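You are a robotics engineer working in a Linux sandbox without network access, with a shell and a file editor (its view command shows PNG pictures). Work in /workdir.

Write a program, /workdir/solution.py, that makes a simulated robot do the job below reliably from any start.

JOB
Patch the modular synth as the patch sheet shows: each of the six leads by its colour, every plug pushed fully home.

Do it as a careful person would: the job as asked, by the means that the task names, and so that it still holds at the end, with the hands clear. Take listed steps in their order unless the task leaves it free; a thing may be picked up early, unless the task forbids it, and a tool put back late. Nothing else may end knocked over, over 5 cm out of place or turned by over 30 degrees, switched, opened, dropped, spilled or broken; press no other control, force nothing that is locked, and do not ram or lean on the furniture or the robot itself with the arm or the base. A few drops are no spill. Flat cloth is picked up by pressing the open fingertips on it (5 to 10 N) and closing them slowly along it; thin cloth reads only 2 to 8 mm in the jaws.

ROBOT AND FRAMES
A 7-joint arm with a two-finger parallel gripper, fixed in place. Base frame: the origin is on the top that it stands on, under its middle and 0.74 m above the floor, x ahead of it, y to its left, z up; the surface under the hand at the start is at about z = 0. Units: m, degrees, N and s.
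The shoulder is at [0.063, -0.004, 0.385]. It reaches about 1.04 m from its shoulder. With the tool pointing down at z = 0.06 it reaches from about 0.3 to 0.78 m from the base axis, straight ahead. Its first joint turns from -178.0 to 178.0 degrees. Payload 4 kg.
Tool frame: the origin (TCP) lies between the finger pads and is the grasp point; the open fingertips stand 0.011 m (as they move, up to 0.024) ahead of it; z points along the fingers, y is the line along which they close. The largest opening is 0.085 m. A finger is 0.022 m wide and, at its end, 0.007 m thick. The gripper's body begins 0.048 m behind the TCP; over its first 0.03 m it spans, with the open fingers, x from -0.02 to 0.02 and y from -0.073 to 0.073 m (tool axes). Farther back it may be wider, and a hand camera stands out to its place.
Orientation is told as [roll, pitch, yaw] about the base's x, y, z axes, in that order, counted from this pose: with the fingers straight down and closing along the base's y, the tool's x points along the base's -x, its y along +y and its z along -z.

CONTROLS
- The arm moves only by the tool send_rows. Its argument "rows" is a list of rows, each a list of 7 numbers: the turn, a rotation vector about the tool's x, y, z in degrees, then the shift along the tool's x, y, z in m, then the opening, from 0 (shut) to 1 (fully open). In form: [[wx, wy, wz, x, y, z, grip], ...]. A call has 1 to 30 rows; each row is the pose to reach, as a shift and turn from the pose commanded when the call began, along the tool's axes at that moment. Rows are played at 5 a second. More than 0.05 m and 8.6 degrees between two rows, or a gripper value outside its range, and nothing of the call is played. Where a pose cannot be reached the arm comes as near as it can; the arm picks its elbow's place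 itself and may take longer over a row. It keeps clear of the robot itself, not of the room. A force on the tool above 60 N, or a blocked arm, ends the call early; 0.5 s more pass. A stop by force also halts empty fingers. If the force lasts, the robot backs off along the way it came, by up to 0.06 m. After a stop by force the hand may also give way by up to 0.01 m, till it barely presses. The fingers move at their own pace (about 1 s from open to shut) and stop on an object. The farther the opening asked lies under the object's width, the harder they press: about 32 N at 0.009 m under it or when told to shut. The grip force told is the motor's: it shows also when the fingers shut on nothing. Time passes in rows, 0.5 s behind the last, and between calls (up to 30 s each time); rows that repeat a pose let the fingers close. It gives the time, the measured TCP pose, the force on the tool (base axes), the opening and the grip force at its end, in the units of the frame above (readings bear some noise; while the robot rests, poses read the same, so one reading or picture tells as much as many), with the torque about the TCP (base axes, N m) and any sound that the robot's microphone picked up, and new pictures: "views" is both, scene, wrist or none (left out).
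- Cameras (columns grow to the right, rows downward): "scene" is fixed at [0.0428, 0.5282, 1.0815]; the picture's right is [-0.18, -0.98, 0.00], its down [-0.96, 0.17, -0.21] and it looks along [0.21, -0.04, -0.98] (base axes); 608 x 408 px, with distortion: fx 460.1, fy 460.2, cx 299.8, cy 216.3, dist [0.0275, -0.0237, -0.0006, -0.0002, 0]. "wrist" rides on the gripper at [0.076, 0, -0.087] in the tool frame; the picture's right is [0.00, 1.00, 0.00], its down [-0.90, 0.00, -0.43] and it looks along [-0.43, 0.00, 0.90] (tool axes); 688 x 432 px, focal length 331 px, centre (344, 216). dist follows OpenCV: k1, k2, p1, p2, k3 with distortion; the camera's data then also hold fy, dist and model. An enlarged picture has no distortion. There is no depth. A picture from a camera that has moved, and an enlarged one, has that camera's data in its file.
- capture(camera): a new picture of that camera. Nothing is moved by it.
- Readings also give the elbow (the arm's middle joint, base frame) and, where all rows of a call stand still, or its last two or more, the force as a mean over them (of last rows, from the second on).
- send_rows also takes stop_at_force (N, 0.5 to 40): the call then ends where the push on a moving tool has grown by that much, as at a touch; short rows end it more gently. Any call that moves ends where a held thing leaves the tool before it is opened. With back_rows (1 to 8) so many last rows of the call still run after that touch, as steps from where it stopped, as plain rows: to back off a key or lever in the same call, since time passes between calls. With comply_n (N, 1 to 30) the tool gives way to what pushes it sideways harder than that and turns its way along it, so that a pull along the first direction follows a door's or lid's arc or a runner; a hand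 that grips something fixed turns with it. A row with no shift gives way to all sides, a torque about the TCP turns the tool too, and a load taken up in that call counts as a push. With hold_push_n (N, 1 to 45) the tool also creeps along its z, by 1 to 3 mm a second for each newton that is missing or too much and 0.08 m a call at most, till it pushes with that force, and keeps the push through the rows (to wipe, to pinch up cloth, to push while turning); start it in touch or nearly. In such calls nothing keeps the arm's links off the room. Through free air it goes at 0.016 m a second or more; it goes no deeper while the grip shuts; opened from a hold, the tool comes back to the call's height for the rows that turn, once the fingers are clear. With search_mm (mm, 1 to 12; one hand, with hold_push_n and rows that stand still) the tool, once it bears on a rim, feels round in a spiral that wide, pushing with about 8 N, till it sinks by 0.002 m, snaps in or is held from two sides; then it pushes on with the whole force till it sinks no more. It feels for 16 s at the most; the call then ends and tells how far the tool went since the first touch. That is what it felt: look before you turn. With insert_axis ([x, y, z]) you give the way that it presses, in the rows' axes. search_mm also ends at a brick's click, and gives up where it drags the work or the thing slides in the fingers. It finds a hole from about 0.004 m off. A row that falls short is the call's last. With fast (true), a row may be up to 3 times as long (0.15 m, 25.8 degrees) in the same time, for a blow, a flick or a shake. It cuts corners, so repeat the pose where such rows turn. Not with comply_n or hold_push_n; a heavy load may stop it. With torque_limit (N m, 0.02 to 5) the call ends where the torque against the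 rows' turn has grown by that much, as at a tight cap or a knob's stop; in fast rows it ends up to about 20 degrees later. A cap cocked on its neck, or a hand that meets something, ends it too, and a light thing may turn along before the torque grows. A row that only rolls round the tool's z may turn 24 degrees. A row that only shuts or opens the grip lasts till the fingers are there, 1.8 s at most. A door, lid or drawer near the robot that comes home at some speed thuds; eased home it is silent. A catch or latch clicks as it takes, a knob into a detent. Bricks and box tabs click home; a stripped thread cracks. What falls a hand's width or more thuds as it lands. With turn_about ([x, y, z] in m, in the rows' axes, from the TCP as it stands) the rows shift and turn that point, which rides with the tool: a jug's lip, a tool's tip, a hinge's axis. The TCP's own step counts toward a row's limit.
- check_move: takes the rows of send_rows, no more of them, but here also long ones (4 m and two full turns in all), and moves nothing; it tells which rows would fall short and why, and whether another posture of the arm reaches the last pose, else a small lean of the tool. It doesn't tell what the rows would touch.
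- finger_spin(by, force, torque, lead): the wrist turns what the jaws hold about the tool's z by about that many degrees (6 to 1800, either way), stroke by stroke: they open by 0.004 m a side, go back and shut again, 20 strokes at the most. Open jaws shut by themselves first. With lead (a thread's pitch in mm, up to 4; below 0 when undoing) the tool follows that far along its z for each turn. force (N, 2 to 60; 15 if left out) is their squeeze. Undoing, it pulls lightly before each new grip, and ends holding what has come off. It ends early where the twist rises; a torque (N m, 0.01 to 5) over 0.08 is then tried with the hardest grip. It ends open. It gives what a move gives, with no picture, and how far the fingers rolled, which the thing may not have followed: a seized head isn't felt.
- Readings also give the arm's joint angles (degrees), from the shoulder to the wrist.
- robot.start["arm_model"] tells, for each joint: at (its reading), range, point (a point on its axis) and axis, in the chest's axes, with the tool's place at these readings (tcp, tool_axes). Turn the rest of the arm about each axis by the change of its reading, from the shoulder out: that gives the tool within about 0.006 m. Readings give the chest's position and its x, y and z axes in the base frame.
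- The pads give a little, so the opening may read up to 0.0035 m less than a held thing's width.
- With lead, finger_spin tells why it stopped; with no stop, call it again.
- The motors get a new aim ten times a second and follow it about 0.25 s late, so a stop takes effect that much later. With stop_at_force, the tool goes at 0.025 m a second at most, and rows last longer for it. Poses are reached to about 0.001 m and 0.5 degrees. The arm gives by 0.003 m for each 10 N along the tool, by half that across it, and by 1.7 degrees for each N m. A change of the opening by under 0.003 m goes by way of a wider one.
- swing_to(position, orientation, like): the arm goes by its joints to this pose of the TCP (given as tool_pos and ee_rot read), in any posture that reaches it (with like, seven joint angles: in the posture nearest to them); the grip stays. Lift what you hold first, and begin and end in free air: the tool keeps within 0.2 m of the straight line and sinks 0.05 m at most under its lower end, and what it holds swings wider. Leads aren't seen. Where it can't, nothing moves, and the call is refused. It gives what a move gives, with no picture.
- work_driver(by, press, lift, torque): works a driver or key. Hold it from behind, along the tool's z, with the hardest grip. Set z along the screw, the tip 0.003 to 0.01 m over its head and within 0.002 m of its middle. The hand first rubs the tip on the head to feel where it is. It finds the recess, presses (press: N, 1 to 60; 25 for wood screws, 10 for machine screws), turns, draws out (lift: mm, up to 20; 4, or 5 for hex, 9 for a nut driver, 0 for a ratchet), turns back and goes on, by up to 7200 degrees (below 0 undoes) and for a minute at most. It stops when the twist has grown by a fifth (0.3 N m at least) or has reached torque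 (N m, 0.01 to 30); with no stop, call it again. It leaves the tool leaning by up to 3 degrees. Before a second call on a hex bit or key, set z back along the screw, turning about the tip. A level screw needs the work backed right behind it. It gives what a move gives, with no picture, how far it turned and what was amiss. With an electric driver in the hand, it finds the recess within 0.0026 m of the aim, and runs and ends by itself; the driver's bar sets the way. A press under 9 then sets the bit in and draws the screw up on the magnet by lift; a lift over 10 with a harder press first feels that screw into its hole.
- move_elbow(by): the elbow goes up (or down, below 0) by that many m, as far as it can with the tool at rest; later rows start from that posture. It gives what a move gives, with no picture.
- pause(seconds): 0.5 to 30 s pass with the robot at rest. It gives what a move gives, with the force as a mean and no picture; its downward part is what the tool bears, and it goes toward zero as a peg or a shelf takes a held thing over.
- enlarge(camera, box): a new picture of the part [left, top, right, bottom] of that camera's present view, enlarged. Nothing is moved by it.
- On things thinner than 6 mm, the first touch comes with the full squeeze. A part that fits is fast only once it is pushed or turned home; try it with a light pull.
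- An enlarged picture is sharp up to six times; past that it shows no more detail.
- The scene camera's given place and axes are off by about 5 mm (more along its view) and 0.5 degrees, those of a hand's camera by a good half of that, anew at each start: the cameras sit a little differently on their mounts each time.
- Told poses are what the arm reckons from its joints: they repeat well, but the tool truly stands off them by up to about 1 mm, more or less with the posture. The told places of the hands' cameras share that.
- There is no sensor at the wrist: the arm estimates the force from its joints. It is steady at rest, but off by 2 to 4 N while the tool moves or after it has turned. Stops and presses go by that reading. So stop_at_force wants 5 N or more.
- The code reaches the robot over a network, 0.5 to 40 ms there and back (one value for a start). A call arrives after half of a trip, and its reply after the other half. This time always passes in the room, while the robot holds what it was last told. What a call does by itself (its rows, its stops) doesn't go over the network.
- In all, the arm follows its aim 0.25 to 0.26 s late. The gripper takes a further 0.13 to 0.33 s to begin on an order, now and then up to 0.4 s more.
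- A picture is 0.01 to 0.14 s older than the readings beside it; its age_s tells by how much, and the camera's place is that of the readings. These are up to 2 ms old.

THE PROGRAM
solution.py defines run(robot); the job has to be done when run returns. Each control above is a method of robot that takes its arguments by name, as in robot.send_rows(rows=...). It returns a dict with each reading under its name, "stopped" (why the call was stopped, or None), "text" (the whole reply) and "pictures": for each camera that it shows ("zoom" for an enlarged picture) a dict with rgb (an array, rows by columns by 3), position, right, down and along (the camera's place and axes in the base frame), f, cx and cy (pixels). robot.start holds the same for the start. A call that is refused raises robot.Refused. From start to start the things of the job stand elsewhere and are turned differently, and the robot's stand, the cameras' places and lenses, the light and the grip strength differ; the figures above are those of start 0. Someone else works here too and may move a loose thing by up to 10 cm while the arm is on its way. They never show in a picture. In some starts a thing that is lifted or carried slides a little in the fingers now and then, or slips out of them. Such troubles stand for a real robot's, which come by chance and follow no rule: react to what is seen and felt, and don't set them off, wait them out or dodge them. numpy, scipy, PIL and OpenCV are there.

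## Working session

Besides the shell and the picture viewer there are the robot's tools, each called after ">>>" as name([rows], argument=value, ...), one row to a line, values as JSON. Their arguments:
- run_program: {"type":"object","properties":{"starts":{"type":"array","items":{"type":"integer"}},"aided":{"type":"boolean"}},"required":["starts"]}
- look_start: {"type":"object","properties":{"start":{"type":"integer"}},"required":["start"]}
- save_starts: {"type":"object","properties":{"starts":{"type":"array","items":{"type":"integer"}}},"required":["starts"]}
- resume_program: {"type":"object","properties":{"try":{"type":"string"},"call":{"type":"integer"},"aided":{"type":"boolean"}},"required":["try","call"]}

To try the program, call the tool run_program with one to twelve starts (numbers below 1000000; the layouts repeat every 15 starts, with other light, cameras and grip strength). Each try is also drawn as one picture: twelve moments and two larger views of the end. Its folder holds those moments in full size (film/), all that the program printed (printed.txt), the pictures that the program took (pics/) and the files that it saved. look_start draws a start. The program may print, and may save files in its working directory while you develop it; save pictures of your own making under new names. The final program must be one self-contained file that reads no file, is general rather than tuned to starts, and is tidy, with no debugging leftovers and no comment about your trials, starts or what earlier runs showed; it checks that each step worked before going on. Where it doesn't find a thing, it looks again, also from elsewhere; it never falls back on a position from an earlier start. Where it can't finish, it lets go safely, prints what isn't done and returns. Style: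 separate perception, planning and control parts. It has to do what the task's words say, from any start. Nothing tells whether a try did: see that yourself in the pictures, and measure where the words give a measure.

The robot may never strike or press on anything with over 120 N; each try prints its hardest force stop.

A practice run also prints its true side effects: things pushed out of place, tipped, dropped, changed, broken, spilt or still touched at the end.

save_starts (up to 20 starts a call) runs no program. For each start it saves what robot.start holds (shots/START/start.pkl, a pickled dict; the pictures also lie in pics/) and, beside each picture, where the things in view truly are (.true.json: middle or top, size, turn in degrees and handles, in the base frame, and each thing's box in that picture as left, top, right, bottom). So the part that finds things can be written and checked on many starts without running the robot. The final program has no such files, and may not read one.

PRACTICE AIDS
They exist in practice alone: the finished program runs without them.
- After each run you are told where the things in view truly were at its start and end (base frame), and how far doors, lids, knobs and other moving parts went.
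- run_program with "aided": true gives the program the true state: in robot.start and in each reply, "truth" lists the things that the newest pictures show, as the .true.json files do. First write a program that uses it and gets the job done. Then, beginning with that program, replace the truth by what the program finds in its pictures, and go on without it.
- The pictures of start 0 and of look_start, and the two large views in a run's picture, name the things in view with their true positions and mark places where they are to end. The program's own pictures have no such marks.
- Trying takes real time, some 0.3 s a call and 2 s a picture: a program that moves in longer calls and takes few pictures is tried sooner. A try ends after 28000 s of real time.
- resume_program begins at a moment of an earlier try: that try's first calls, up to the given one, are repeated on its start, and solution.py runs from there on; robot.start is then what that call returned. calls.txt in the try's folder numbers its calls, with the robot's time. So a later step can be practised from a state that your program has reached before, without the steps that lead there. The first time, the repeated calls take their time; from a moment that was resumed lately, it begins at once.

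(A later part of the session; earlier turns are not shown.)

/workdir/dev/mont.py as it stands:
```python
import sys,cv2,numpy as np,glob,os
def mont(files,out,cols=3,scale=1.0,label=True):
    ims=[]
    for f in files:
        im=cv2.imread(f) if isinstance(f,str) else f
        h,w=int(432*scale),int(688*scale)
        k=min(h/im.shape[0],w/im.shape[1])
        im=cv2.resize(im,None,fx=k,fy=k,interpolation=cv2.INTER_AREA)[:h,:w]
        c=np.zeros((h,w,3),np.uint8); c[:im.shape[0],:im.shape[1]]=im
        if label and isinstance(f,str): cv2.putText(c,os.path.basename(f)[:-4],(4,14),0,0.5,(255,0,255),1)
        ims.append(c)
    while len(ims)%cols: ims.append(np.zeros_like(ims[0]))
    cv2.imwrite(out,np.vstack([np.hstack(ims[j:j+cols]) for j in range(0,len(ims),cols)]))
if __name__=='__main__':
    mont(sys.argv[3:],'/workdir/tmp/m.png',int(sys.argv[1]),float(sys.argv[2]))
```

>>> run_program(starts=[51000,51016,51032,51048,51064,51080,51096,51112,51128,51144,51160,51176], aided=false)

```text
start 51000: the program ran to its end; ended at 719 s after 389 calls; force stops 0; side effects: none; picture: runs/028_start51000/film.png
truly, at the start (base frame, m): yellow patch lead middle [0.293, 0.401, 0.012]; yellow patch plug middle [0.161, 0.417, 0.014], turned -97.0 degrees; yellow patch plug middle [0.425, 0.384, 0.014], turned -97.0 degrees; green patch lead middle [0.298, 0.44, 0.012]; green patch plug middle [0.166, 0.457, 0.014], turned -97.0 degrees; green patch plug middle [0.43, 0.424, 0.014], turned -97.0 degrees; red patch lead middle [0.303, 0.48, 0.012]; red patch plug middle [0.171, 0.497, 0.014], turned -97.0 degrees; red patch plug middle [0.435, 0.464, 0.014], turned -97.0 degrees; blue patch lead middle [0.308, 0.52, 0.012]; blue patch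 plug middle [0.176, 0.536, 0.014], turned -97.0 degrees; blue patch plug middle [0.44, 0.503, 0.014], turned -97.0 degrees; orange patch lead middle [0.313, 0.56, 0.012]; orange patch plug middle [0.181, 0.576, 0.014], turned -97.0 degrees; orange patch plug middle [0.445, 0.543, 0.014], turned -97.0 degrees; purple patch lead middle [0.318, 0.599, 0.012]
truly, at the end (base frame, m): yellow patch lead middle [0.271, 0.262, 0.125]; yellow patch plug middle [0.312, 0.247, 0.064], turned -171.0 degrees; yellow patch plug middle [0.273, 0.303, 0.064], turned -62.0 degrees; green patch lead middle [0.272, 0.241, 0.126]; green patch plug middle [0.272, 0.275, 0.064], turned 147.0 degrees; green patch plug middle [0.312, 0.19, 0.064], turned -109.0 degrees; red patch lead middle [0.268, 0.181, 0.125]; red patch plug middle [0.272, 0.219, 0.064], turned 140.0 degrees; red patch plug middle [0.311, 0.134, 0.064], turned -63.0 degrees; blue patch lead middle [0.268, 0.162, 0.095]; blue patch plug middle [0.272, 0.191, 0.064], turned 148.0 degrees; blue patch plug middle [0.311, 0.107, 0.064], turned -66.0 degrees; orange patch lead middle [0.266, 0.093, 0.127]; orange patch plug middle [0.271, 0.107, 0.064], turned 148.0 degrees; orange patch plug middle [0.311, 0.078, 0.064], turned -107.0 degrees; purple patch lead middle [0.271, 0.108, 0.126]
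All six leads are patched.

start 51016: the program ran to its end; ended at 779 s after 427 calls; force stops 0; side effects: none; picture: runs/028_start51016/film.png
truly, at the start (base frame, m): yellow patch lead middle [0.322, 0.339, 0.012]; yellow patch plug middle [0.189, 0.338, 0.014], turned -90.0 degrees; yellow patch plug middle [0.455, 0.34, 0.014], turned -90.0 degrees; green patch lead middle [0.322, 0.379, 0.012]; green patch plug middle [0.188, 0.378, 0.014], turned -90.0 degrees; green patch plug middle [0.454, 0.38, 0.014], turned -90.0 degrees; red patch lead middle [0.321, 0.419, 0.012]; red patch plug middle [0.188, 0.418, 0.014], turned -90.0 degrees; red patch plug middle [0.454, 0.42, 0.014], turned -90.0 degrees; blue patch lead middle [0.321, 0.459, 0.012]; blue patch plug middle [0.188, 0.458, 0.014], turned -90.0 degrees; blue patch plug middle [0.454, 0.46, 0.014], turned -90.0 degrees; orange patch lead middle [0.321, 0.499, 0.012]; orange patch plug middle [0.188, 0.498, 0.014], turned -90.0 degrees; orange patch plug middle [0.454, 0.5, 0.014], turned -90.0 degrees; purple patch lead middle [0.32, 0.539, 0.012]
truly, at the end (base frame, m): yellow patch lead middle [0.285, 0.165, 0.121]; yellow patch plug middle [0.324, 0.155, 0.064], turned 175.0 degrees; yellow patch plug middle [0.285, 0.213, 0.064], turned -65.0 degrees; green patch lead middle [0.281, 0.149, 0.126]; green patch plug middle [0.285, 0.185, 0.064], turned 147.0 degrees; green patch plug middle [0.322, 0.1, 0.064], turned -109.0 degrees; red patch lead middle [0.278, 0.09, 0.125]; red patch plug middle [0.283, 0.129, 0.064], turned 135.0 degrees; red patch plug middle [0.32, 0.044, 0.064], turned -66.0 degrees; blue patch lead middle [0.276, 0.073, 0.101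]; blue patch plug middle [0.282, 0.101, 0.064], turned 147.0 degrees; blue patch plug middle [0.319, 0.016, 0.064], turned -66.0 degrees; orange patch lead middle [0.274, 0.004, 0.128]; orange patch plug middle [0.279, 0.017, 0.064], turned 144.0 degrees; orange patch plug middle [0.318, -0.012, 0.064], turned -108.0 degrees; purple patch lead middle [0.28, 0.017, 0.126]
Setback: the yellow plug slipped on its way.
All six leads are patched.

start 51032: the program ran to its end; ended at 702 s after 390 calls; force stops 0; side effects: none; picture: runs/028_start51032/film.png
truly, at the start (base frame, m): yellow patch lead middle [0.297, 0.437, 0.012]; yellow patch plug middle [0.165, 0.453, 0.014], turned -97.0 degrees; yellow patch plug middle [0.429, 0.42, 0.014], turned -97.0 degrees; green patch lead middle [0.302, 0.476, 0.012]; green patch plug middle [0.17, 0.493, 0.014], turned -97.0 degrees; green patch plug middle [0.434, 0.46, 0.014], turned -97.0 degrees; red patch lead middle [0.307, 0.516, 0.012]; red patch plug middle [0.175, 0.532, 0.014], turned -97.0 degrees; red patch plug middle [0.439, 0.499, 0.014], turned -97.0 degrees; blue patch lead middle [0.312, 0.556, 0.012]; blue patch plug middle [0.18, 0.572, 0.014], turned -97.0 degrees; blue patch plug middle [0.444, 0.539, 0.014], turned -97.0 degrees; orange patch lead middle [0.317, 0.595, 0.012]; orange patch plug middle [0.185, 0.612, 0.014], turned -97.0 degrees; orange patch plug middle [0.449, 0.579, 0.014], turned -97.0 degrees; purple patch lead middle [0.322, 0.635, 0.012]
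truly, at the end (base frame, m): yellow patch lead middle [0.236, 0.264, 0.12]; yellow patch plug middle [0.288, 0.248, 0.064], turned -150.0 degrees; yellow patch plug middle [0.238, 0.294, 0.064], turned -51.0 degrees; green patch lead middle [0.248, 0.227, 0.126]; green patch plug middle [0.243, 0.267, 0.064], turned 160.0 degrees; green patch plug middle [0.3, 0.193, 0.064], turned -94.0 degrees; red patch lead middle [0.26, 0.174, 0.125]; red patch plug middle [0.255, 0.212, 0.064], turned 150.0 degrees; red patch plug middle [0.312, 0.139, 0.064], turned -51.0 degrees; blue patch lead middle [0.263, 0.156, 0.096]; blue patch plug middle [0.261, 0.185, 0.064], turned 163.0 degrees; blue patch plug middle [0.317, 0.111, 0.064], turned -54.0 degrees; orange patch lead middle [0.277, 0.088, 0.128]; orange patch plug middle [0.278, 0.103, 0.064], turned 167.0 degrees; orange patch plug middle [0.323, 0.084, 0.065], turned -94.0 degrees; purple patch lead middle [0.28, 0.105, 0.126]
All six leads are patched.

start 51048: the program ran to its end; ended at 777 s after 430 calls; force stops 0; side effects: none; picture: runs/028_start51048/film.png
truly, at the start (base frame, m): yellow patch lead middle [0.52, 0.108, 0.012]; yellow patch plug middle [0.446, 0.218, 0.014], turned -146.0 degrees; yellow patch plug middle [0.594, -0.003, 0.014], turned -146.0 degrees; green patch lead middle [0.553, 0.13, 0.012]; green patch plug middle [0.48, 0.241, 0.014], turned -146.0 degrees; green patch plug middle [0.627, 0.019, 0.014], turned -146.0 degrees; red patch lead middle [0.587, 0.152, 0.012]; red patch plug middle [0.513, 0.263, 0.014], turned -146.0 degrees; red patch plug middle [0.66, 0.041, 0.014], turned -146.0 degrees; blue patch lead middle [0.62, 0.174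, 0.012]; blue patch plug middle [0.546, 0.285, 0.014], turned -146.0 degrees; blue patch plug middle [0.694, 0.063, 0.014], turned -146.0 degrees; orange patch lead middle [0.653, 0.196, 0.012]; orange patch plug middle [0.58, 0.307, 0.014], turned -146.0 degrees; orange patch plug middle [0.727, 0.086, 0.014], turned -146.0 degrees; purple patch lead middle [0.687, 0.218, 0.012]
truly, at the end (base frame, m): yellow patch lead middle [0.357, 0.057, 0.097]; yellow patch plug middle [0.355, -0.007, 0.064], turned 156.0 degrees; yellow patch plug middle [0.351, 0.061, 0.064], turned -97.0 degrees; green patch lead middle [0.316, 0.007, 0.128]; green patch plug middle [0.336, 0.038, 0.064], turned 113.0 degrees; green patch plug middle [0.325, -0.055, 0.064], turned -142.0 degrees; red patch lead middle [0.283, -0.04, 0.125]; red patch plug middle [0.306, -0.009, 0.064], turned 102.0 degrees; red patch plug middle [0.295, -0.102, 0.064], turned -98.0 degrees; blue patch lead middle [0.272, -0.056, 0.095]; blue patch plug middle [0.291, -0.033, 0.064], turned 117.0 degrees; blue patch plug middle [0.28, -0.125, 0.064], turned -95.0 degrees; orange patch lead middle [0.234, -0.113, 0.128]; orange patch plug middle [0.246, -0.104, 0.064], turned 120.0 degrees; orange patch plug middle [0.265, -0.149, 0.064], turned -136.0 degrees; purple patch lead middle [0.247, -0.104, 0.126]
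All six leads are patched.

start 51064: the program ran to its end; ended at 712 s after 404 calls; force stops 0; side effects: none; picture: runs/028_start51064/film.png
truly, at the start (base frame, m): yellow patch lead middle [0.304, 0.386, 0.012]; yellow patch plug middle [0.171, 0.388, 0.014], turned -91.0 degrees; yellow patch plug middle [0.437, 0.385, 0.014], turned -91.0 degrees; green patch lead middle [0.304, 0.426, 0.012]; green patch plug middle [0.171, 0.428, 0.014], turned -91.0 degrees; green patch plug middle [0.437, 0.425, 0.014], turned -91.0 degrees; red patch lead middle [0.305, 0.466, 0.012]; red patch plug middle [0.172, 0.468, 0.014], turned -91.0 degrees; red patch plug middle [0.438, 0.465, 0.014], turned -91.0 degrees; blue patch lead middle [0.305, 0.506, 0.012]; blue patch plug middle [0.172, 0.508, 0.014], turned -91.0 degrees; blue patch plug middle [0.438, 0.505, 0.014], turned -91.0 degrees; orange patch lead middle [0.306, 0.546, 0.012]; orange patch plug middle [0.173, 0.548, 0.014], turned -91.0 degrees; orange patch plug middle [0.439, 0.545, 0.014], turned -91.0 degrees; purple patch lead middle [0.306, 0.586, 0.012]
truly, at the end (base frame, m): yellow patch lead middle [0.271, 0.222, 0.12]; yellow patch plug middle [0.309, 0.215, 0.064], turned -169.0 degrees; yellow patch plug middle [0.269, 0.27, 0.064], turned -63.0 degrees; green patch lead middle [0.268, 0.206, 0.126]; green patch plug middle [0.269, 0.242, 0.064], turned 150.0 degrees; green patch plug middle [0.31, 0.158, 0.064], turned -108.0 degrees; red patch lead middle [0.267, 0.147, 0.125]; red patch plug middle [0.269, 0.186, 0.064], turned 146.0 degrees; red patch plug middle [0.31, 0.102, 0.064], turned -63.0 degrees; blue patch lead middle [0.266, 0.129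, 0.095]; blue patch plug middle [0.27, 0.158, 0.064], turned 138.0 degrees; blue patch plug middle [0.311, 0.074, 0.064], turned -63.0 degrees; orange patch lead middle [0.265, 0.059, 0.127]; orange patch plug middle [0.27, 0.074, 0.064], turned 151.0 degrees; orange patch plug middle [0.311, 0.046, 0.064], turned -106.0 degrees; purple patch lead middle [0.271, 0.075, 0.126]
All six leads are patched.

start 51080: the program ran to its end; ended at 712 s after 395 calls; force stops 0; side effects: none; picture: runs/028_start51080/film.png
truly, at the start (base frame, m): yellow patch lead middle [0.322, 0.367, 0.012]; yellow patch plug middle [0.189, 0.373, 0.014], turned -92.0 degrees; yellow patch plug middle [0.454, 0.361, 0.014], turned -93.0 degrees; green patch lead middle [0.323, 0.407, 0.012]; green patch plug middle [0.191, 0.413, 0.014], turned -92.0 degrees; green patch plug middle [0.456, 0.401, 0.014], turned -93.0 degrees; red patch lead middle [0.325, 0.447, 0.012]; red patch plug middle [0.192, 0.453, 0.014], turned -92.0 degrees; red patch plug middle [0.458, 0.441, 0.014], turned -93.0 degrees; blue patch lead middle [0.327, 0.487, 0.012]; blue patch plug middle [0.194, 0.493, 0.014], turned -92.0 degrees; blue patch plug middle [0.46, 0.481, 0.014], turned -93.0 degrees; orange patch lead middle [0.329, 0.527, 0.012]; orange patch plug middle [0.196, 0.533, 0.014], turned -92.0 degrees; orange patch plug middle [0.461, 0.521, 0.014], turned -93.0 degrees; purple patch lead middle [0.33, 0.567, 0.012]
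truly, at the end (base frame, m): yellow patch lead middle [0.246, 0.219, 0.12]; yellow patch plug middle [0.298, 0.204, 0.064], turned -154.0 degrees; yellow patch plug middle [0.246, 0.249, 0.064], turned -50.0 degrees; green patch lead middle [0.258, 0.183, 0.126]; green patch plug middle [0.253, 0.222, 0.064], turned 161.0 degrees; green patch plug middle [0.311, 0.15, 0.064], turned -94.0 degrees; red patch lead middle [0.271, 0.13, 0.125]; red patch plug middle [0.265, 0.168, 0.064], turned 151.0 degrees; red patch plug middle [0.324, 0.095, 0.064], turned -51.0 degrees; blue patch lead middle [0.275, 0.111, 0.099]; blue patch plug middle [0.272, 0.141, 0.064], turned 161.0 degrees; blue patch plug middle [0.33, 0.068, 0.064], turned -51.0 degrees; orange patch lead middle [0.29, 0.044, 0.128]; orange patch plug middle [0.291, 0.059, 0.064], turned 169.0 degrees; orange patch plug middle [0.337, 0.041, 0.064], turned -95.0 degrees; purple patch lead middle [0.293, 0.06, 0.127]
All six leads are patched.

start 51096: the program ran to its end; ended at 741 s after 395 calls; force stops 0; side effects: none; picture: runs/028_start51096/film.png
truly, at the start (base frame, m): yellow patch lead middle [0.342, 0.382, 0.012]; yellow patch plug middle [0.209, 0.381, 0.014], turned -90.0 degrees; yellow patch plug middle [0.475, 0.382, 0.014], turned -90.0 degrees; green patch lead middle [0.342, 0.421, 0.012]; green patch plug middle [0.209, 0.421, 0.014], turned -90.0 degrees; green patch plug middle [0.475, 0.422, 0.014], turned -90.0 degrees; red patch lead middle [0.342, 0.462, 0.012]; red patch plug middle [0.209, 0.461, 0.014], turned -90.0 degrees; red patch plug middle [0.475, 0.462, 0.014], turned -90.0 degrees; blue patch lead middle [0.341, 0.502, 0.012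]; blue patch plug middle [0.209, 0.501, 0.014], turned -90.0 degrees; blue patch plug middle [0.474, 0.502, 0.014], turned -90.0 degrees; orange patch lead middle [0.341, 0.542, 0.012]; orange patch plug middle [0.208, 0.541, 0.014], turned -90.0 degrees; orange patch plug middle [0.474, 0.542, 0.014], turned -90.0 degrees; purple patch lead middle [0.341, 0.582, 0.012]
truly, at the end (base frame, m): yellow patch lead middle [0.249, 0.252, 0.122]; yellow patch plug middle [0.293, 0.228, 0.064], turned -173.0 degrees; yellow patch plug middle [0.257, 0.286, 0.064], turned -66.0 degrees; green patch lead middle [0.249, 0.219, 0.126]; green patch plug middle [0.256, 0.258, 0.064], turned 150.0 degrees; green patch plug middle [0.29, 0.172, 0.064], turned -113.0 degrees; red patch lead middle [0.246, 0.164, 0.125]; red patch plug middle [0.252, 0.202, 0.064], turned 141.0 degrees; red patch plug middle [0.287, 0.116, 0.064], turned -66.0 degrees; blue patch lead middle [0.246, 0.145, 0.092]; blue patch plug middle [0.25, 0.174, 0.064], turned 146.0 degrees; blue patch plug middle [0.285, 0.088, 0.064], turned -66.0 degrees; orange patch lead middle [0.238, 0.076, 0.127]; orange patch plug middle [0.245, 0.09, 0.064], turned 147.0 degrees; orange patch plug middle [0.283, 0.06, 0.064], turned -110.0 degrees; purple patch lead middle [0.245, 0.091, 0.125]
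All six leads are patched.

start 51112: the program ran to its end; ended at 2153 s after 1409 calls; force stops 0; side effects: none; picture: runs/028_start51112/film.png
truly, at the start (base frame, m): yellow patch lead middle [0.346, 0.41, 0.012]; yellow patch plug middle [0.213, 0.403, 0.014], turned -87.0 degrees; yellow patch plug middle [0.479, 0.417, 0.014], turned -87.0 degrees; green patch lead middle [0.344, 0.45, 0.012]; green patch plug middle [0.211, 0.443, 0.014], turned -87.0 degrees; green patch plug middle [0.476, 0.457, 0.014], turned -87.0 degrees; red patch lead middle [0.342, 0.49, 0.012]; red patch plug middle [0.209, 0.483, 0.014], turned -87.0 degrees; red patch plug middle [0.474, 0.497, 0.014], turned -87.0 degrees; blue patch lead middle [0.339, 0.53, 0.012]; blue patch plug middle [0.207, 0.523, 0.014], turned -87.0 degrees; blue patch plug middle [0.472, 0.537, 0.014], turned -87.0 degrees; orange patch lead middle [0.337, 0.57, 0.012]; orange patch plug middle [0.205, 0.563, 0.014], turned -87.0 degrees; orange patch plug middle [0.47, 0.577, 0.014], turned -87.0 degrees; purple patch lead middle [0.335, 0.61, 0.012]
truly, at the end (base frame, m): yellow patch lead middle [0.24, 0.263, 0.122]; yellow patch plug middle [0.285, 0.241, 0.064], turned 172.0 degrees; yellow patch plug middle [0.246, 0.297, 0.064], turned -65.0 degrees; green patch lead middle [0.24, 0.23, 0.125]; green patch plug middle [0.245, 0.269, 0.064], turned 140.0 degrees; green patch plug middle [0.283, 0.184, 0.064], turned -110.0 degrees; red patch lead middle [0.239, 0.175, 0.125]; red patch plug middle [0.244, 0.213, 0.064], turned 143.0 degrees; red patch plug middle [0.282, 0.128, 0.064], turned -66.0 degrees; blue patch lead middle [0.239, 0.157, 0.094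]; blue patch plug middle [0.243, 0.185, 0.064], turned 144.0 degrees; blue patch plug middle [0.281, 0.1, 0.064], turned -70.0 degrees; orange patch lead middle [0.281, 0.164, 0.075]; orange patch plug middle [0.308, 0.289, 0.061], turned 165.0 degrees; orange patch plug middle [0.28, 0.072, 0.064], turned -125.0 degrees; purple patch lead middle [0.241, 0.102, 0.125]
Setback: the orange plug is not where it was.
Setback: the orange plug is not where it was.
Setback: the orange plug is not where it was.
Setback: the orange plug is not where it was.
Setback: the orange plug is not where it was.
Setback: the orange plug is not where it was.
Setback: the orange plug is not where it was.
Setback: the orange plug is not where it was.
Setback: the orange plug is not where it was.
Setback: the orange plug is not where it was.
Setback: the orange plug is not where it was.
Setback: the orange plug is not where it was.
Setback: the yellow plug did not go home.
Setback: the yellow plug did not go home.
Not patched: orange.

start 51128: the program ran to its end; ended at 741 s after 413 calls; force stops 0; side effects: none; picture: runs/028_start51128/film.png
truly, at the start (base frame, m): yellow patch lead middle [0.281, 0.43, 0.012]; yellow patch plug middle [0.149, 0.419, 0.014], turned -85.0 degrees; yellow patch plug middle [0.414, 0.441, 0.014], turned -85.0 degrees; green patch lead middle [0.278, 0.47, 0.012]; green patch plug middle [0.146, 0.459, 0.014], turned -85.0 degrees; green patch plug middle [0.411, 0.48, 0.014], turned -85.0 degrees; red patch lead middle [0.275, 0.51, 0.012]; red patch plug middle [0.142, 0.499, 0.014], turned -85.0 degrees; red patch plug middle [0.407, 0.52, 0.014], turned -85.0 degrees; blue patch lead middle [0.272, 0.55, 0.012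]; blue patch plug middle [0.139, 0.539, 0.014], turned -85.0 degrees; blue patch plug middle [0.404, 0.56, 0.014], turned -85.0 degrees; orange patch lead middle [0.269, 0.589, 0.012]; orange patch plug middle [0.136, 0.579, 0.014], turned -85.0 degrees; orange patch plug middle [0.401, 0.6, 0.014], turned -85.0 degrees; purple patch lead middle [0.265, 0.629, 0.012]
truly, at the end (base frame, m): yellow patch lead middle [0.225, 0.272, 0.126]; yellow patch plug middle [0.266, 0.254, 0.064], turned -169.0 degrees; yellow patch plug middle [0.226, 0.31, 0.064], turned -63.0 degrees; green patch lead middle [0.227, 0.243, 0.129]; green patch plug middle [0.226, 0.282, 0.064], turned 155.0 degrees; green patch plug middle [0.267, 0.198, 0.064], turned -109.0 degrees; red patch lead middle [0.223, 0.187, 0.125]; red patch plug middle [0.226, 0.226, 0.064], turned 145.0 degrees; red patch plug middle [0.267, 0.142, 0.064], turned -62.0 degrees; blue patch lead middle [0.224, 0.168, 0.095]; blue patch plug middle [0.227, 0.198, 0.064], turned 148.0 degrees; blue patch plug middle [0.268, 0.114, 0.064], turned -65.0 degrees; orange patch lead middle [0.222, 0.1, 0.127]; orange patch plug middle [0.228, 0.114, 0.064], turned 147.0 degrees; orange patch plug middle [0.268, 0.086, 0.064], turned -107.0 degrees; purple patch lead middle [0.228, 0.114, 0.125]
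Setback: the purple plug slipped on its way.
All six leads are patched.

start 51144: the program ran to its end; ended at 1153 s after 708 calls; force stops 0; side effects: none; picture: runs/028_start51144/film.png
truly, at the start (base frame, m): yellow patch lead middle [0.491, -0.286, 0.012]; yellow patch plug middle [0.452, -0.159, 0.014], turned -163.0 degrees; yellow patch plug middle [0.529, -0.413, 0.014], turned -163.0 degrees; green patch lead middle [0.529, -0.274, 0.012]; green patch plug middle [0.49, -0.147, 0.014], turned -163.0 degrees; green patch plug middle [0.567, -0.402, 0.014], turned -163.0 degrees; red patch lead middle [0.567, -0.263, 0.012]; red patch plug middle [0.529, -0.136, 0.014], turned -163.0 degrees; red patch plug middle [0.606, -0.39, 0.014], turned -163.0 degrees; blue patch lead middle [0.606, -0.251, 0.012]; blue patch plug middle [0.567, -0.124, 0.014], turned -163.0 degrees; blue patch plug middle [0.644, -0.378, 0.014], turned -163.0 degrees; orange patch lead middle [0.644, -0.24, 0.012]; orange patch plug middle [0.605, -0.112, 0.014], turned -163.0 degrees; orange patch plug middle [0.682, -0.367, 0.014], turned -163.0 degrees; purple patch lead middle [0.682, -0.228, 0.012]
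truly, at the end (base frame, m): yellow patch lead middle [0.323, -0.196, 0.126]; yellow patch plug middle [0.305, -0.237, 0.064], turned 102.0 degrees; yellow patch plug middle [0.361, -0.197, 0.064], turned -155.0 degrees; green patch lead middle [0.294, -0.197, 0.128]; green patch plug middle [0.333, -0.197, 0.064], turned 60.0 degrees; green patch plug middle [0.249, -0.238, 0.064], turned 161.0 degrees; red patch lead middle [0.239, -0.194, 0.125]; red patch plug middle [0.193, -0.238, 0.064], turned 25.0 degrees; red patch plug middle [0.277, -0.197, 0.064], turned -127.0 degrees; blue patch lead middle [0.22, -0.195, 0.092]; blue patch plug middle [0.249, -0.198, 0.064], turned 57.0 degrees; blue patch plug middle [0.166, -0.238, 0.064], turned -155.0 degrees; orange patch lead middle [0.154, -0.194, 0.127]; orange patch plug middle [0.137, -0.239, 0.064], turned -16.0 degrees; orange patch plug middle [0.165, -0.198, 0.064], turned -123.0 degrees; purple patch lead middle [0.167, -0.2, 0.126]
Setback: the orange plug is not where it was.
Setback: the orange plug is not where it was.
Setback: the orange plug is not where it was.
Setback: the orange plug is not where it was.
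Setback: the jaws missed the orange plug.
Setback: the jaws missed the orange plug.
Setback: the blue plug slipped on its way.
Setback: the red plug is not where it was.
Setback: the red plug is not where it was.
All six leads are patched.

start 51160: the program ran to its end; ended at 735 s after 401 calls; force stops 0; side effects: none; picture: runs/028_start51160/film.png
truly, at the start (base frame, m): yellow patch lead middle [0.314, 0.344, 0.012]; yellow patch plug middle [0.181, 0.337, 0.014], turned -87.0 degrees; yellow patch plug middle [0.447, 0.35, 0.014], turned -87.0 degrees; green patch lead middle [0.312, 0.384, 0.012]; green patch plug middle [0.179, 0.377, 0.014], turned -87.0 degrees; green patch plug middle [0.445, 0.39, 0.014], turned -87.0 degrees; red patch lead middle [0.31, 0.424, 0.012]; red patch plug middle [0.177, 0.417, 0.014], turned -87.0 degrees; red patch plug middle [0.443, 0.43, 0.014], turned -87.0 degrees; blue patch lead middle [0.308, 0.464, 0.012]; blue patch plug middle [0.175, 0.457, 0.014], turned -87.0 degrees; blue patch plug middle [0.441, 0.47, 0.014], turned -87.0 degrees; orange patch lead middle [0.306, 0.504, 0.012]; orange patch plug middle [0.173, 0.497, 0.014], turned -87.0 degrees; orange patch plug middle [0.439, 0.51, 0.014], turned -87.0 degrees; purple patch lead middle [0.304, 0.544, 0.012]
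truly, at the end (base frame, m): yellow patch lead middle [0.273, 0.193, 0.127]; yellow patch plug middle [0.312, 0.176, 0.064], turned 168.0 degrees; yellow patch plug middle [0.275, 0.233, 0.064], turned -66.0 degrees; green patch lead middle [0.273, 0.168, 0.127]; green patch plug middle [0.274, 0.206, 0.064], turned 144.0 degrees; green patch plug middle [0.31, 0.12, 0.064], turned -97.0 degrees; red patch lead middle [0.266, 0.11, 0.125]; red patch plug middle [0.271, 0.15, 0.064], turned 140.0 degrees; red patch plug middle [0.308, 0.064, 0.064], turned -63.0 degrees; blue patch lead middle [0.266, 0.093, 0.092]; blue patch plug middle [0.27, 0.122, 0.064], turned 144.0 degrees; blue patch plug middle [0.306, 0.036, 0.064], turned -68.0 degrees; orange patch lead middle [0.261, 0.024, 0.127]; orange patch plug middle [0.266, 0.038, 0.064], turned 145.0 degrees; orange patch plug middle [0.305, 0.008, 0.064], turned -109.0 degrees; purple patch lead middle [0.267, 0.038, 0.126]
All six leads are patched.

start 51176: the program ran to its end; ended at 742 s after 400 calls; force stops 0; side effects: none; picture: runs/028_start51176/film.png
truly, at the start (base frame, m): yellow patch lead middle [0.337, 0.275, 0.012]; yellow patch plug middle [0.204, 0.266, 0.014], turned -86.0 degrees; yellow patch plug middle [0.47, 0.283, 0.014], turned -86.0 degrees; green patch lead middle [0.334, 0.315, 0.012]; green patch plug middle [0.202, 0.306, 0.014], turned -86.0 degrees; green patch plug middle [0.467, 0.323, 0.014], turned -86.0 degrees; red patch lead middle [0.332, 0.355, 0.012]; red patch plug middle [0.199, 0.346, 0.014], turned -86.0 degrees; red patch plug middle [0.464, 0.363, 0.014], turned -86.0 degrees; blue patch lead middle [0.329, 0.395, 0.012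]; blue patch plug middle [0.196, 0.386, 0.014], turned -86.0 degrees; blue patch plug middle [0.462, 0.403, 0.014], turned -86.0 degrees; orange patch lead middle [0.327, 0.435, 0.012]; orange patch plug middle [0.194, 0.426, 0.014], turned -86.0 degrees; orange patch plug middle [0.459, 0.443, 0.014], turned -86.0 degrees; purple patch lead middle [0.324, 0.474, 0.012]
truly, at the end (base frame, m): yellow patch lead middle [0.276, 0.138, 0.123]; yellow patch plug middle [0.316, 0.126, 0.064], turned 171.0 degrees; yellow patch plug middle [0.275, 0.181, 0.064], turned -62.0 degrees; green patch lead middle [0.275, 0.119, 0.125]; green patch plug middle [0.276, 0.153, 0.064], turned 126.0 degrees; green patch plug middle [0.317, 0.07, 0.064], turned -106.0 degrees; red patch lead middle [0.274, 0.059, 0.125]; red patch plug middle [0.277, 0.097, 0.064], turned 135.0 degrees; red patch plug middle [0.318, 0.014, 0.064], turned -63.0 degrees; blue patch lead middle [0.274, 0.04, 0.092]; blue patch plug middle [0.277, 0.069, 0.064], turned 146.0 degrees; blue patch plug middle [0.319, -0.014, 0.064], turned -64.0 degrees; orange patch lead middle [0.274, -0.029, 0.127]; orange patch plug middle [0.279, -0.015, 0.064], turned 149.0 degrees; orange patch plug middle [0.32, -0.042, 0.064], turned -106.0 degrees; purple patch lead middle [0.28, -0.014, 0.126]
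All six leads are patched.
```

```bash
cd /workdir && ls runs/028_start51112/pics/*.png | head -40 | xargs -n1 basename | tr '\n' ' '; python dev/mont.py 4 0.65 $(ls runs/028_start51112/pics/*.png | sed -n '1,20p'); cat runs/028_start51112/pics/033_zoom.json 2>/dev/null | head -30; sed -n '55,80p' runs/028_start51112/calls.txt | cut -c1-160
```

```text
000_scene.png 000_wrist.png 005_wrist.png 009_wrist.png 012_wrist.png 016_wrist.png 021_wrist.png 026_wrist.png 030_wrist.png 035_zoom.png 038_zoom.png 046_zoom.png 056_zoom.png 072_zoom.png 076_zoom.png 081_zoom.png 084_zoom.png 091_zoom.png 1002_zoom.png 1006_zoom.png 100_zoom.png 1012_zoom.png 1015_zoom.png 1018_zoom.png 1022_zoom.png 1025_zoom.png 1029_wrist.png 1034_zoom.png 1037_zoom.png 1043_zoom.png 1051_zoom.png 1059_zoom.png 1062_zoom.png 1068_zoom.png 1071_zoom.png 1078_zoom.png 1084_zoom.png 1094_zoom.png 1097_zoom.png 109_zoom.png 55 116.7 s pause
56 116.7 s enlarge
57 118.5 s swing_to
58 119.5 s pause
59 119.5 s enlarge
60 123.0 s swing_to
61 124.5 s send_rows
62 125.5 s pause
63 125.5 s enlarge
64 126.9 s send_rows
65 127.9 s pause
66 127.9 s enlarge
67 130.5 s send_rows
68 133.3 s send_rows
69 134.4 s send_rows
70 135.7 s send_rows
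71 136.8 s pause
72 136.8 s enlarge
73 144.2 s send_rows
74 146.3 s pause
75 150.0 s send_rows
76 153.5 s send_rows
77 155.6 s pause
78 156.6 s pause
79 156.6 s enlarge
80 159.0 s send_rows
```

View /workdir/tmp/m.png

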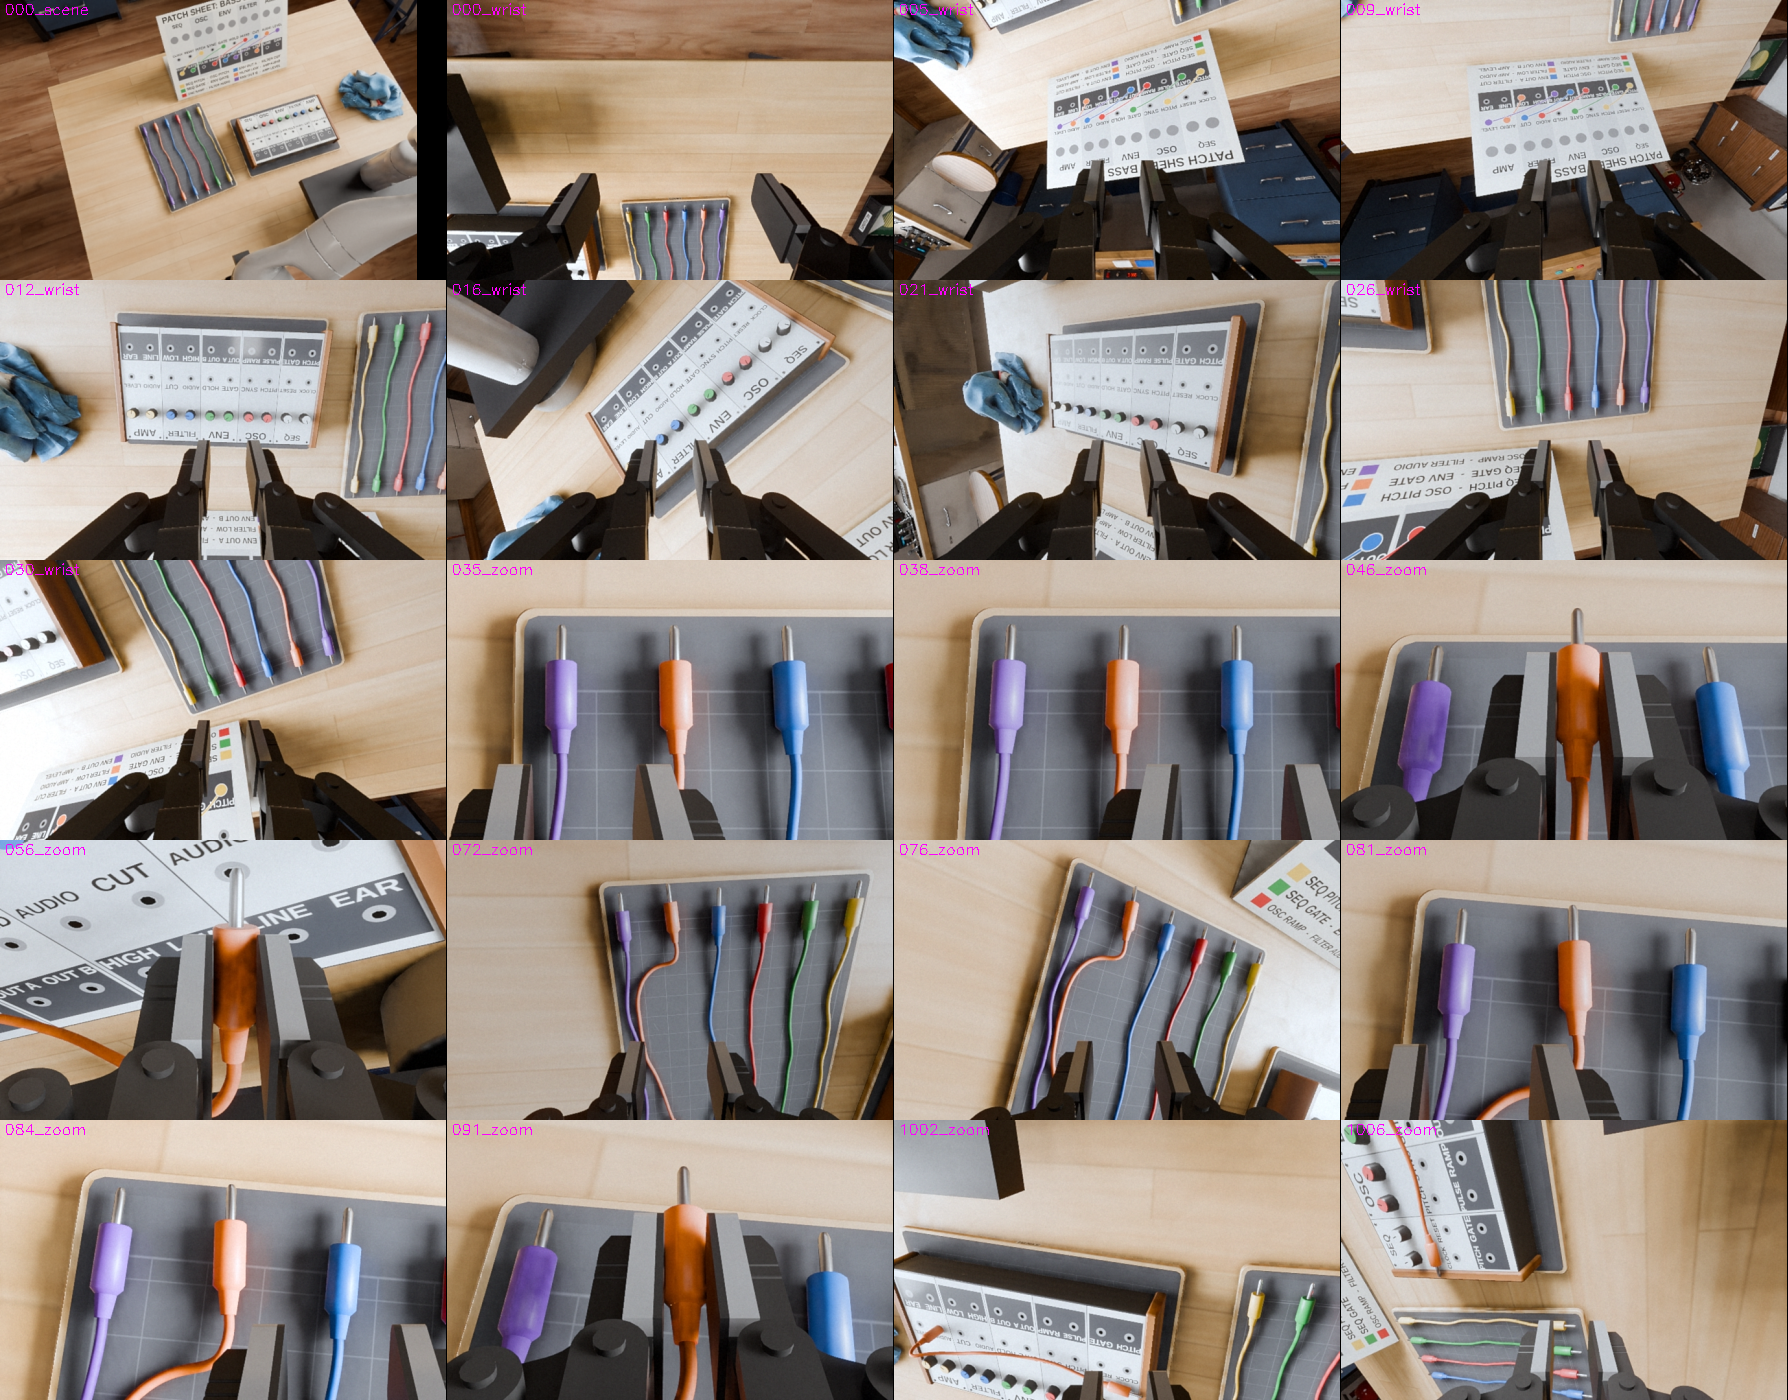

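```bash
cd /workdir && python dev/mont.py 4 0.65 $(ls -v runs/028_start51112/pics/*.png | sed -n '19,38p'); sed -n '40,56p' runs/028_start51112/calls.txt | tr '\n' ';'; cat runs/028_start51112/pics/056_zoom.json
```

```text
40 78.0 s send_rows;41 81.6 s send_rows;42 83.6 s pause;43 84.6 s pause;44 84.7 s enlarge;45 90.2 s send_rows;46 94.2 s send_rows;47 96.2 s pause;48 99.9 s send_rows;49 103.7 s send_rows;50 105.7 s pause;51 107.0 s send_rows;52 109.0 s send_rows;53 111.7 s send_rows;54 115.7 s swing_to;55 116.7 s pause;56 116.7 s enlarge;{"position": [0.3848, 0.0052, 0.1441], "right": [-0.5294, -0.8484, -0.0112], "down": [-0.4887, 0.294, 0.8214], "along": [-0.6935, 0.4403, -0.5702], "f": 855.6, "cx": 340.1, "cy": 67.3, "age_s": 0.107}
```

View /workdir/tmp/m.png

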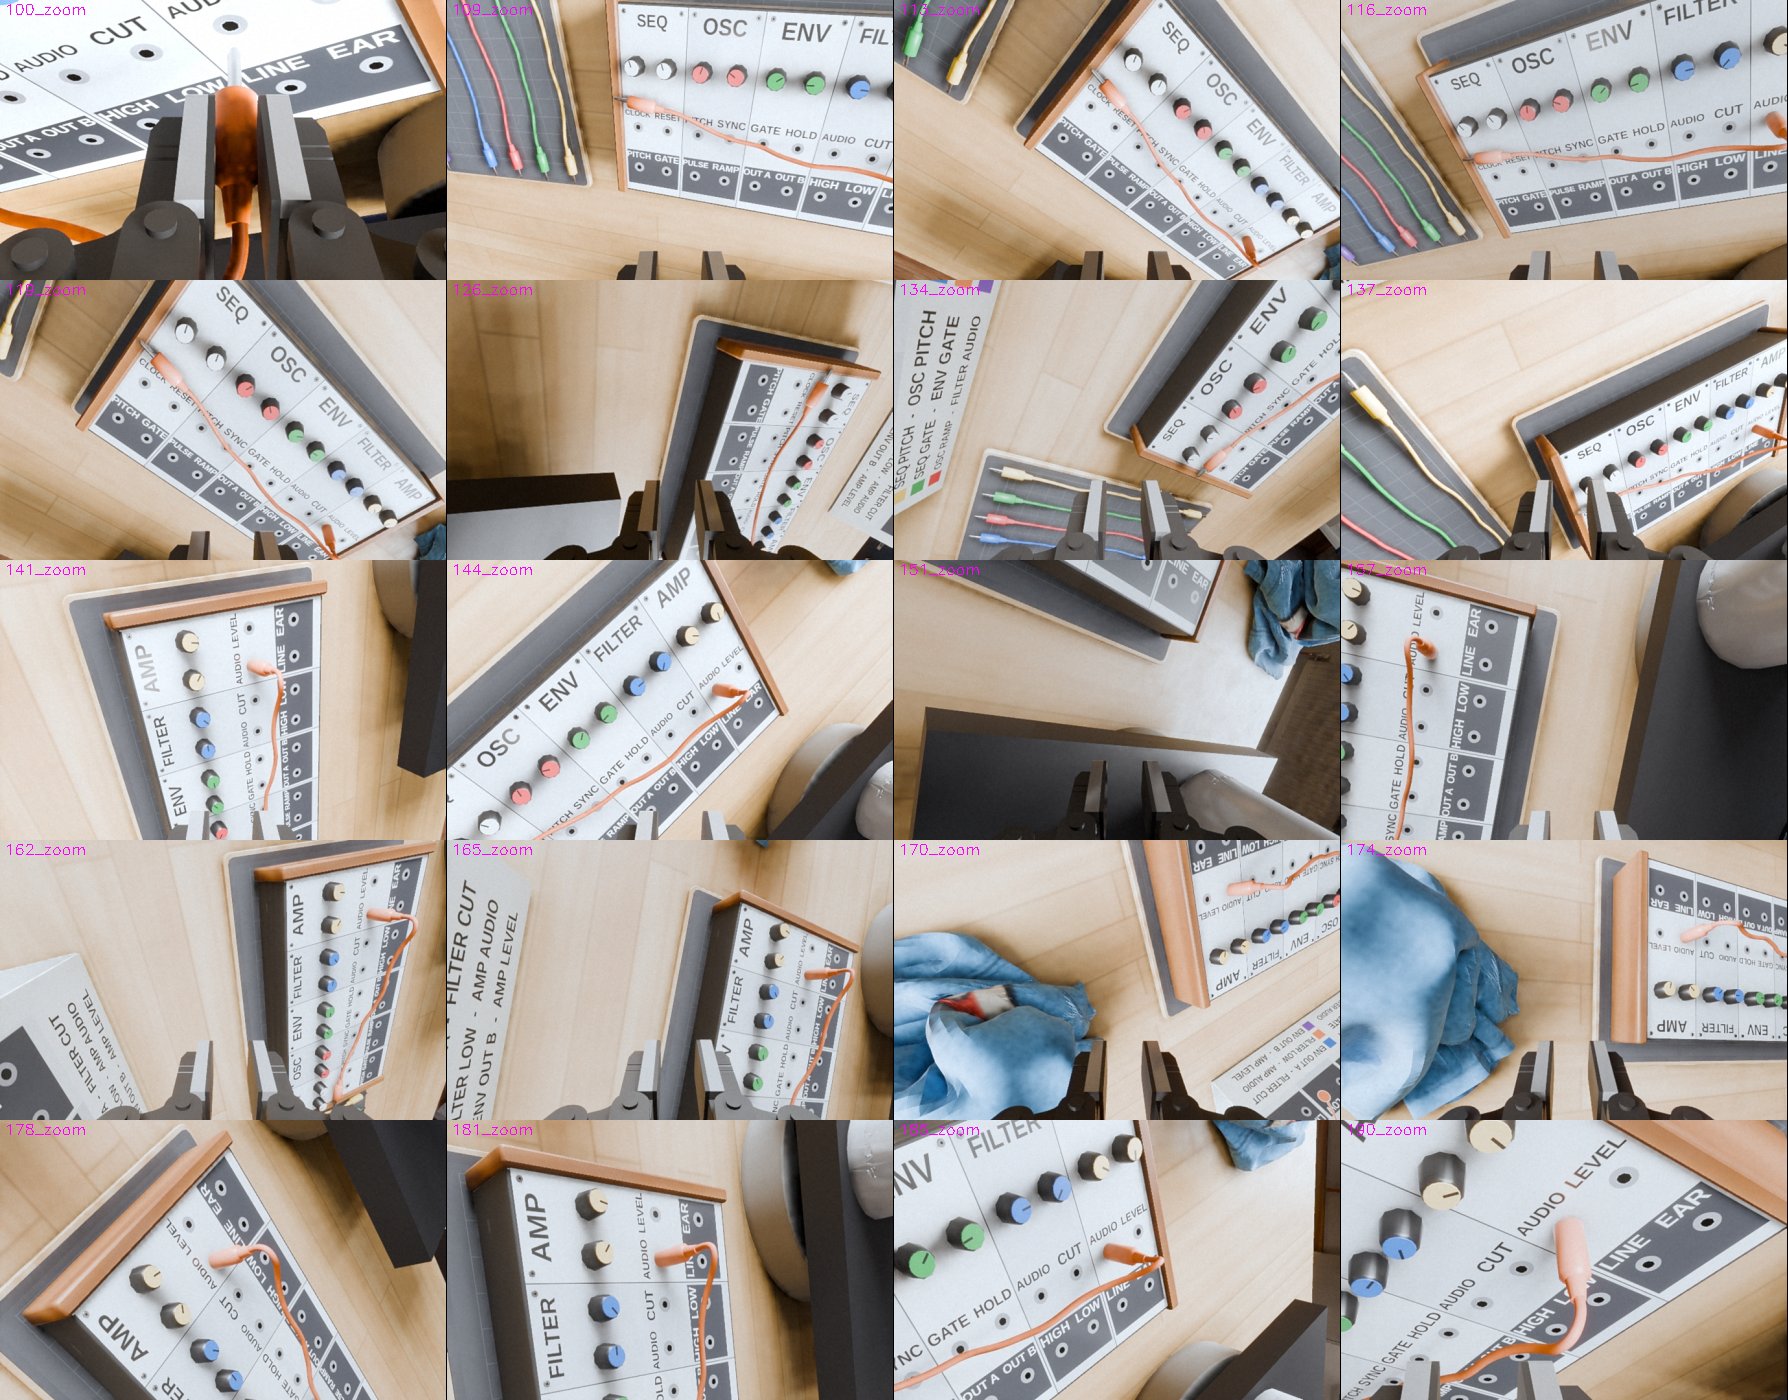

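```bash
cd /workdir/dev && cat > t_c7.py <<'E'
from lib import *
def hsv(f,x,y,r=2):
    im=cv2.imread(f)[...,::-1].astype(np.float32)/255
    c=im[y-r:y+r+1,x-r:x+r+1].mean((0,1)); return np.round(c,2),np.round(cv2.cvtColor(c[None,None],cv2.COLOR_RGB2HSV)[0,0],2)
d='../runs/028_start51112/pics/'
k=1/0.65
for f,pts in {'109_zoom':[(643-447,104),(760-447,100)],'113_zoom':[(1113-894,95),(1200-894,60)],'190_zoom':[(1570-1341,1250-1120),(1640-1341,1240-1120-60)],'174_zoom':[(1693-1341,935-840),(1700-1341,965-840)],'035_zoom':[(676-447,690-560),(620-447,700-560)],'026_wrist':[(1619-1341,393-280),(1568-1341,398-280),(1511-1341,402-280)]}.items():
    print(f,[hsv(d+f+'.png',int(x*k),int(y*k)) for x,y in pts])
E
python t_c7.py; cd ..; python dev/mont.py 4 0.65 $(ls -v runs/028_start51144/pics/*.png | sed -n '8,31p'); cat dev/t_find.py dev/t_col.py
```

```text
109_zoom [(array([0.96, 0.81, 0.78], dtype=float32), array([12.65,  0.19,  0.96], dtype=float32)), (array([0.91, 0.94, 0.96], dtype=float32), array([210.08,   0.06,   0.96], dtype=float32))]
113_zoom [(array([0.92, 0.77, 0.72], dtype=float32), array([13.97,  0.22,  0.92], dtype=float32)), (array([0.9 , 0.93, 0.96], dtype=float32), array([209.43,   0.06,   0.96], dtype=float32))]
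190_zoom [(array([0.9 , 0.78, 0.75], dtype=float32), array([11.83,  0.16,  0.9 ], dtype=float32)), (array([0.84, 0.86, 0.89], dtype=float32), array([214.31,   0.06,   0.89], dtype=float32))]
174_zoom [(array([0.92, 0.82, 0.8 ], dtype=float32), array([9.41, 0.13, 0.92], dtype=float32)), (array([0.83, 0.86, 0.89], dtype=float32), array([211.85,   0.06,   0.89], dtype=float32))]
035_zoom [(array([0.88, 0.6 , 0.46], dtype=float32), array([19.79,  0.48,  0.88], dtype=float32)), (array([0.32, 0.32, 0.35], dtype=float32), array([231.87,   0.1 ,   0.35], dtype=float32))]
026_wrist [(array([0.81, 0.72, 0.7 ], dtype=float32), array([8.86, 0.14, 0.81], dtype=float32)), (array([0.88, 0.7 , 0.72], dtype=float32), array([353.88,   0.2 ,   0.88], dtype=float32)), (array([0.8 , 0.73, 0.55], dtype=float32), array([42.53,  0.32,  0.8 ], dtype=float32))]
"""offline test of search on logged view groups: t_find.py KIND run..."""
from lib import *
from multiprocessing import Pool
cv2.setNumThreads(1)
KIN=Kinematics(pickle.load(open('../shots/0/start.pkl','rb')))
def desc(p,S):
    l=p.seen_from(S); return f"c{(l.point(-.009)*1000).round().astype(int)} az{azimuth_of(l.axis)/DEG%360:.0f} dip{-np.arcsin(l.axis[2])/DEG:.0f} s{p.score:.2f}"
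def groups(run,kind,n):
    fs=[f for f in sorted(glob.glob(f'../runs/{run}/v*.pkl')) if kind in pickle.load(open(f,'rb'))['stack']]
    return [fs[k:k+n] for k in range(0,len(fs)-n+1,n)]
def one(fs):
    vs=[lview(f) for f in fs]; v=vs[0]; c=v.d['colour']; S=v.S
    room=Room(KIN); room.add_synth(S); room.floor=0
    for j in v.d['seated']: room.add_plug(j,Plug(S.to_base(jack_place(j)),-UP))
    centre=crossings(vs[0],np.array([[344,216.]]),vs[1],np.array([[344,216.]]),1)[0]
    t0=time.time(); F=PlugFinder(vs,c); P=F.search(centre,0.04 if sys.argv[1]=='look_at_plug' else 0.11,lambda p:room.gap(p)>0)
    T=[p for pair in true_plugs(v,c) for p in pair]; e=''
    if T and P:
        t=min(T,key=lambda t:distance(t.face,P[0].face)); e=f"ERR {((P[0].point(-.009)-t.point(-.009))@S.R*1000).round(1)} {np.degrees(np.arccos(min(1,t.axis@P[0].axis))):.1f}"
    return f"{fs[0][8:-4]} {c} {e} | "+' '.join([desc(p,S) for p in P[:1]]+[f'{p.score:.2f}' for p in P[1:3]])+f' {time.time()-t0:.1f}s'
if __name__=='__main__':
    G=[g for r in sys.argv[2:] for g in groups(r,sys.argv[1],int(os.environ.get('N',2)))]
    for l in Pool(2).imap(one,G): print(l)
from geo import *
from mont import mont
import glob
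def proj(c,P):
    d=np.atleast_2d(P)-c['position']; z=d@c['along']
    return np.c_[c['cx']+c['f']*(d@c['right'])/z,c['cy']+c['f']*(d@c['down'])/z]
L=[19, 21, 23, 25, 27, 29, 34, 36, 38, 40, 42, 44, 49, 51, 53, 55, 57, 59, 64, 66]
mont([f'../shots/{i}/pics/000_wrist.png' for i in L],'../tmp/m.png',5,0.55,False)
for i in [0,1,2,3,4,5,6,8,12,14]+L:
    c=load(f'../shots/{i}/pics/000_wrist.png'); hsv=cv2.cvtColor(c['rgb'].astype(np.float32)/255,cv2.COLOR_RGB2HSV)
    o={}
    for t in json.load(open(f'../shots/{i}/pics/000_wrist.true.json'))['things']:
        if 'plug' in t['name'] and 'box' in t:
            l,tp,r,b=t['box']; u,v=(l+r)//2,(tp+b)//2
            if 5<v<260: o[t['name'][0]]=np.median(hsv[v-2:v+3,u-2:u+3].reshape(-1,3),0)
    m=(hsv[...,0]>10)&(hsv[...,0]<60)&(hsv[...,2]>.5)&(hsv[...,1]>.15); o['T']=np.median(hsv[m],0)
    print(i,' '.join(f"{k}:{v[0]:3.0f},{v[1]:.2f},{v[2]:.2f}" for k,v in o.items()))
```

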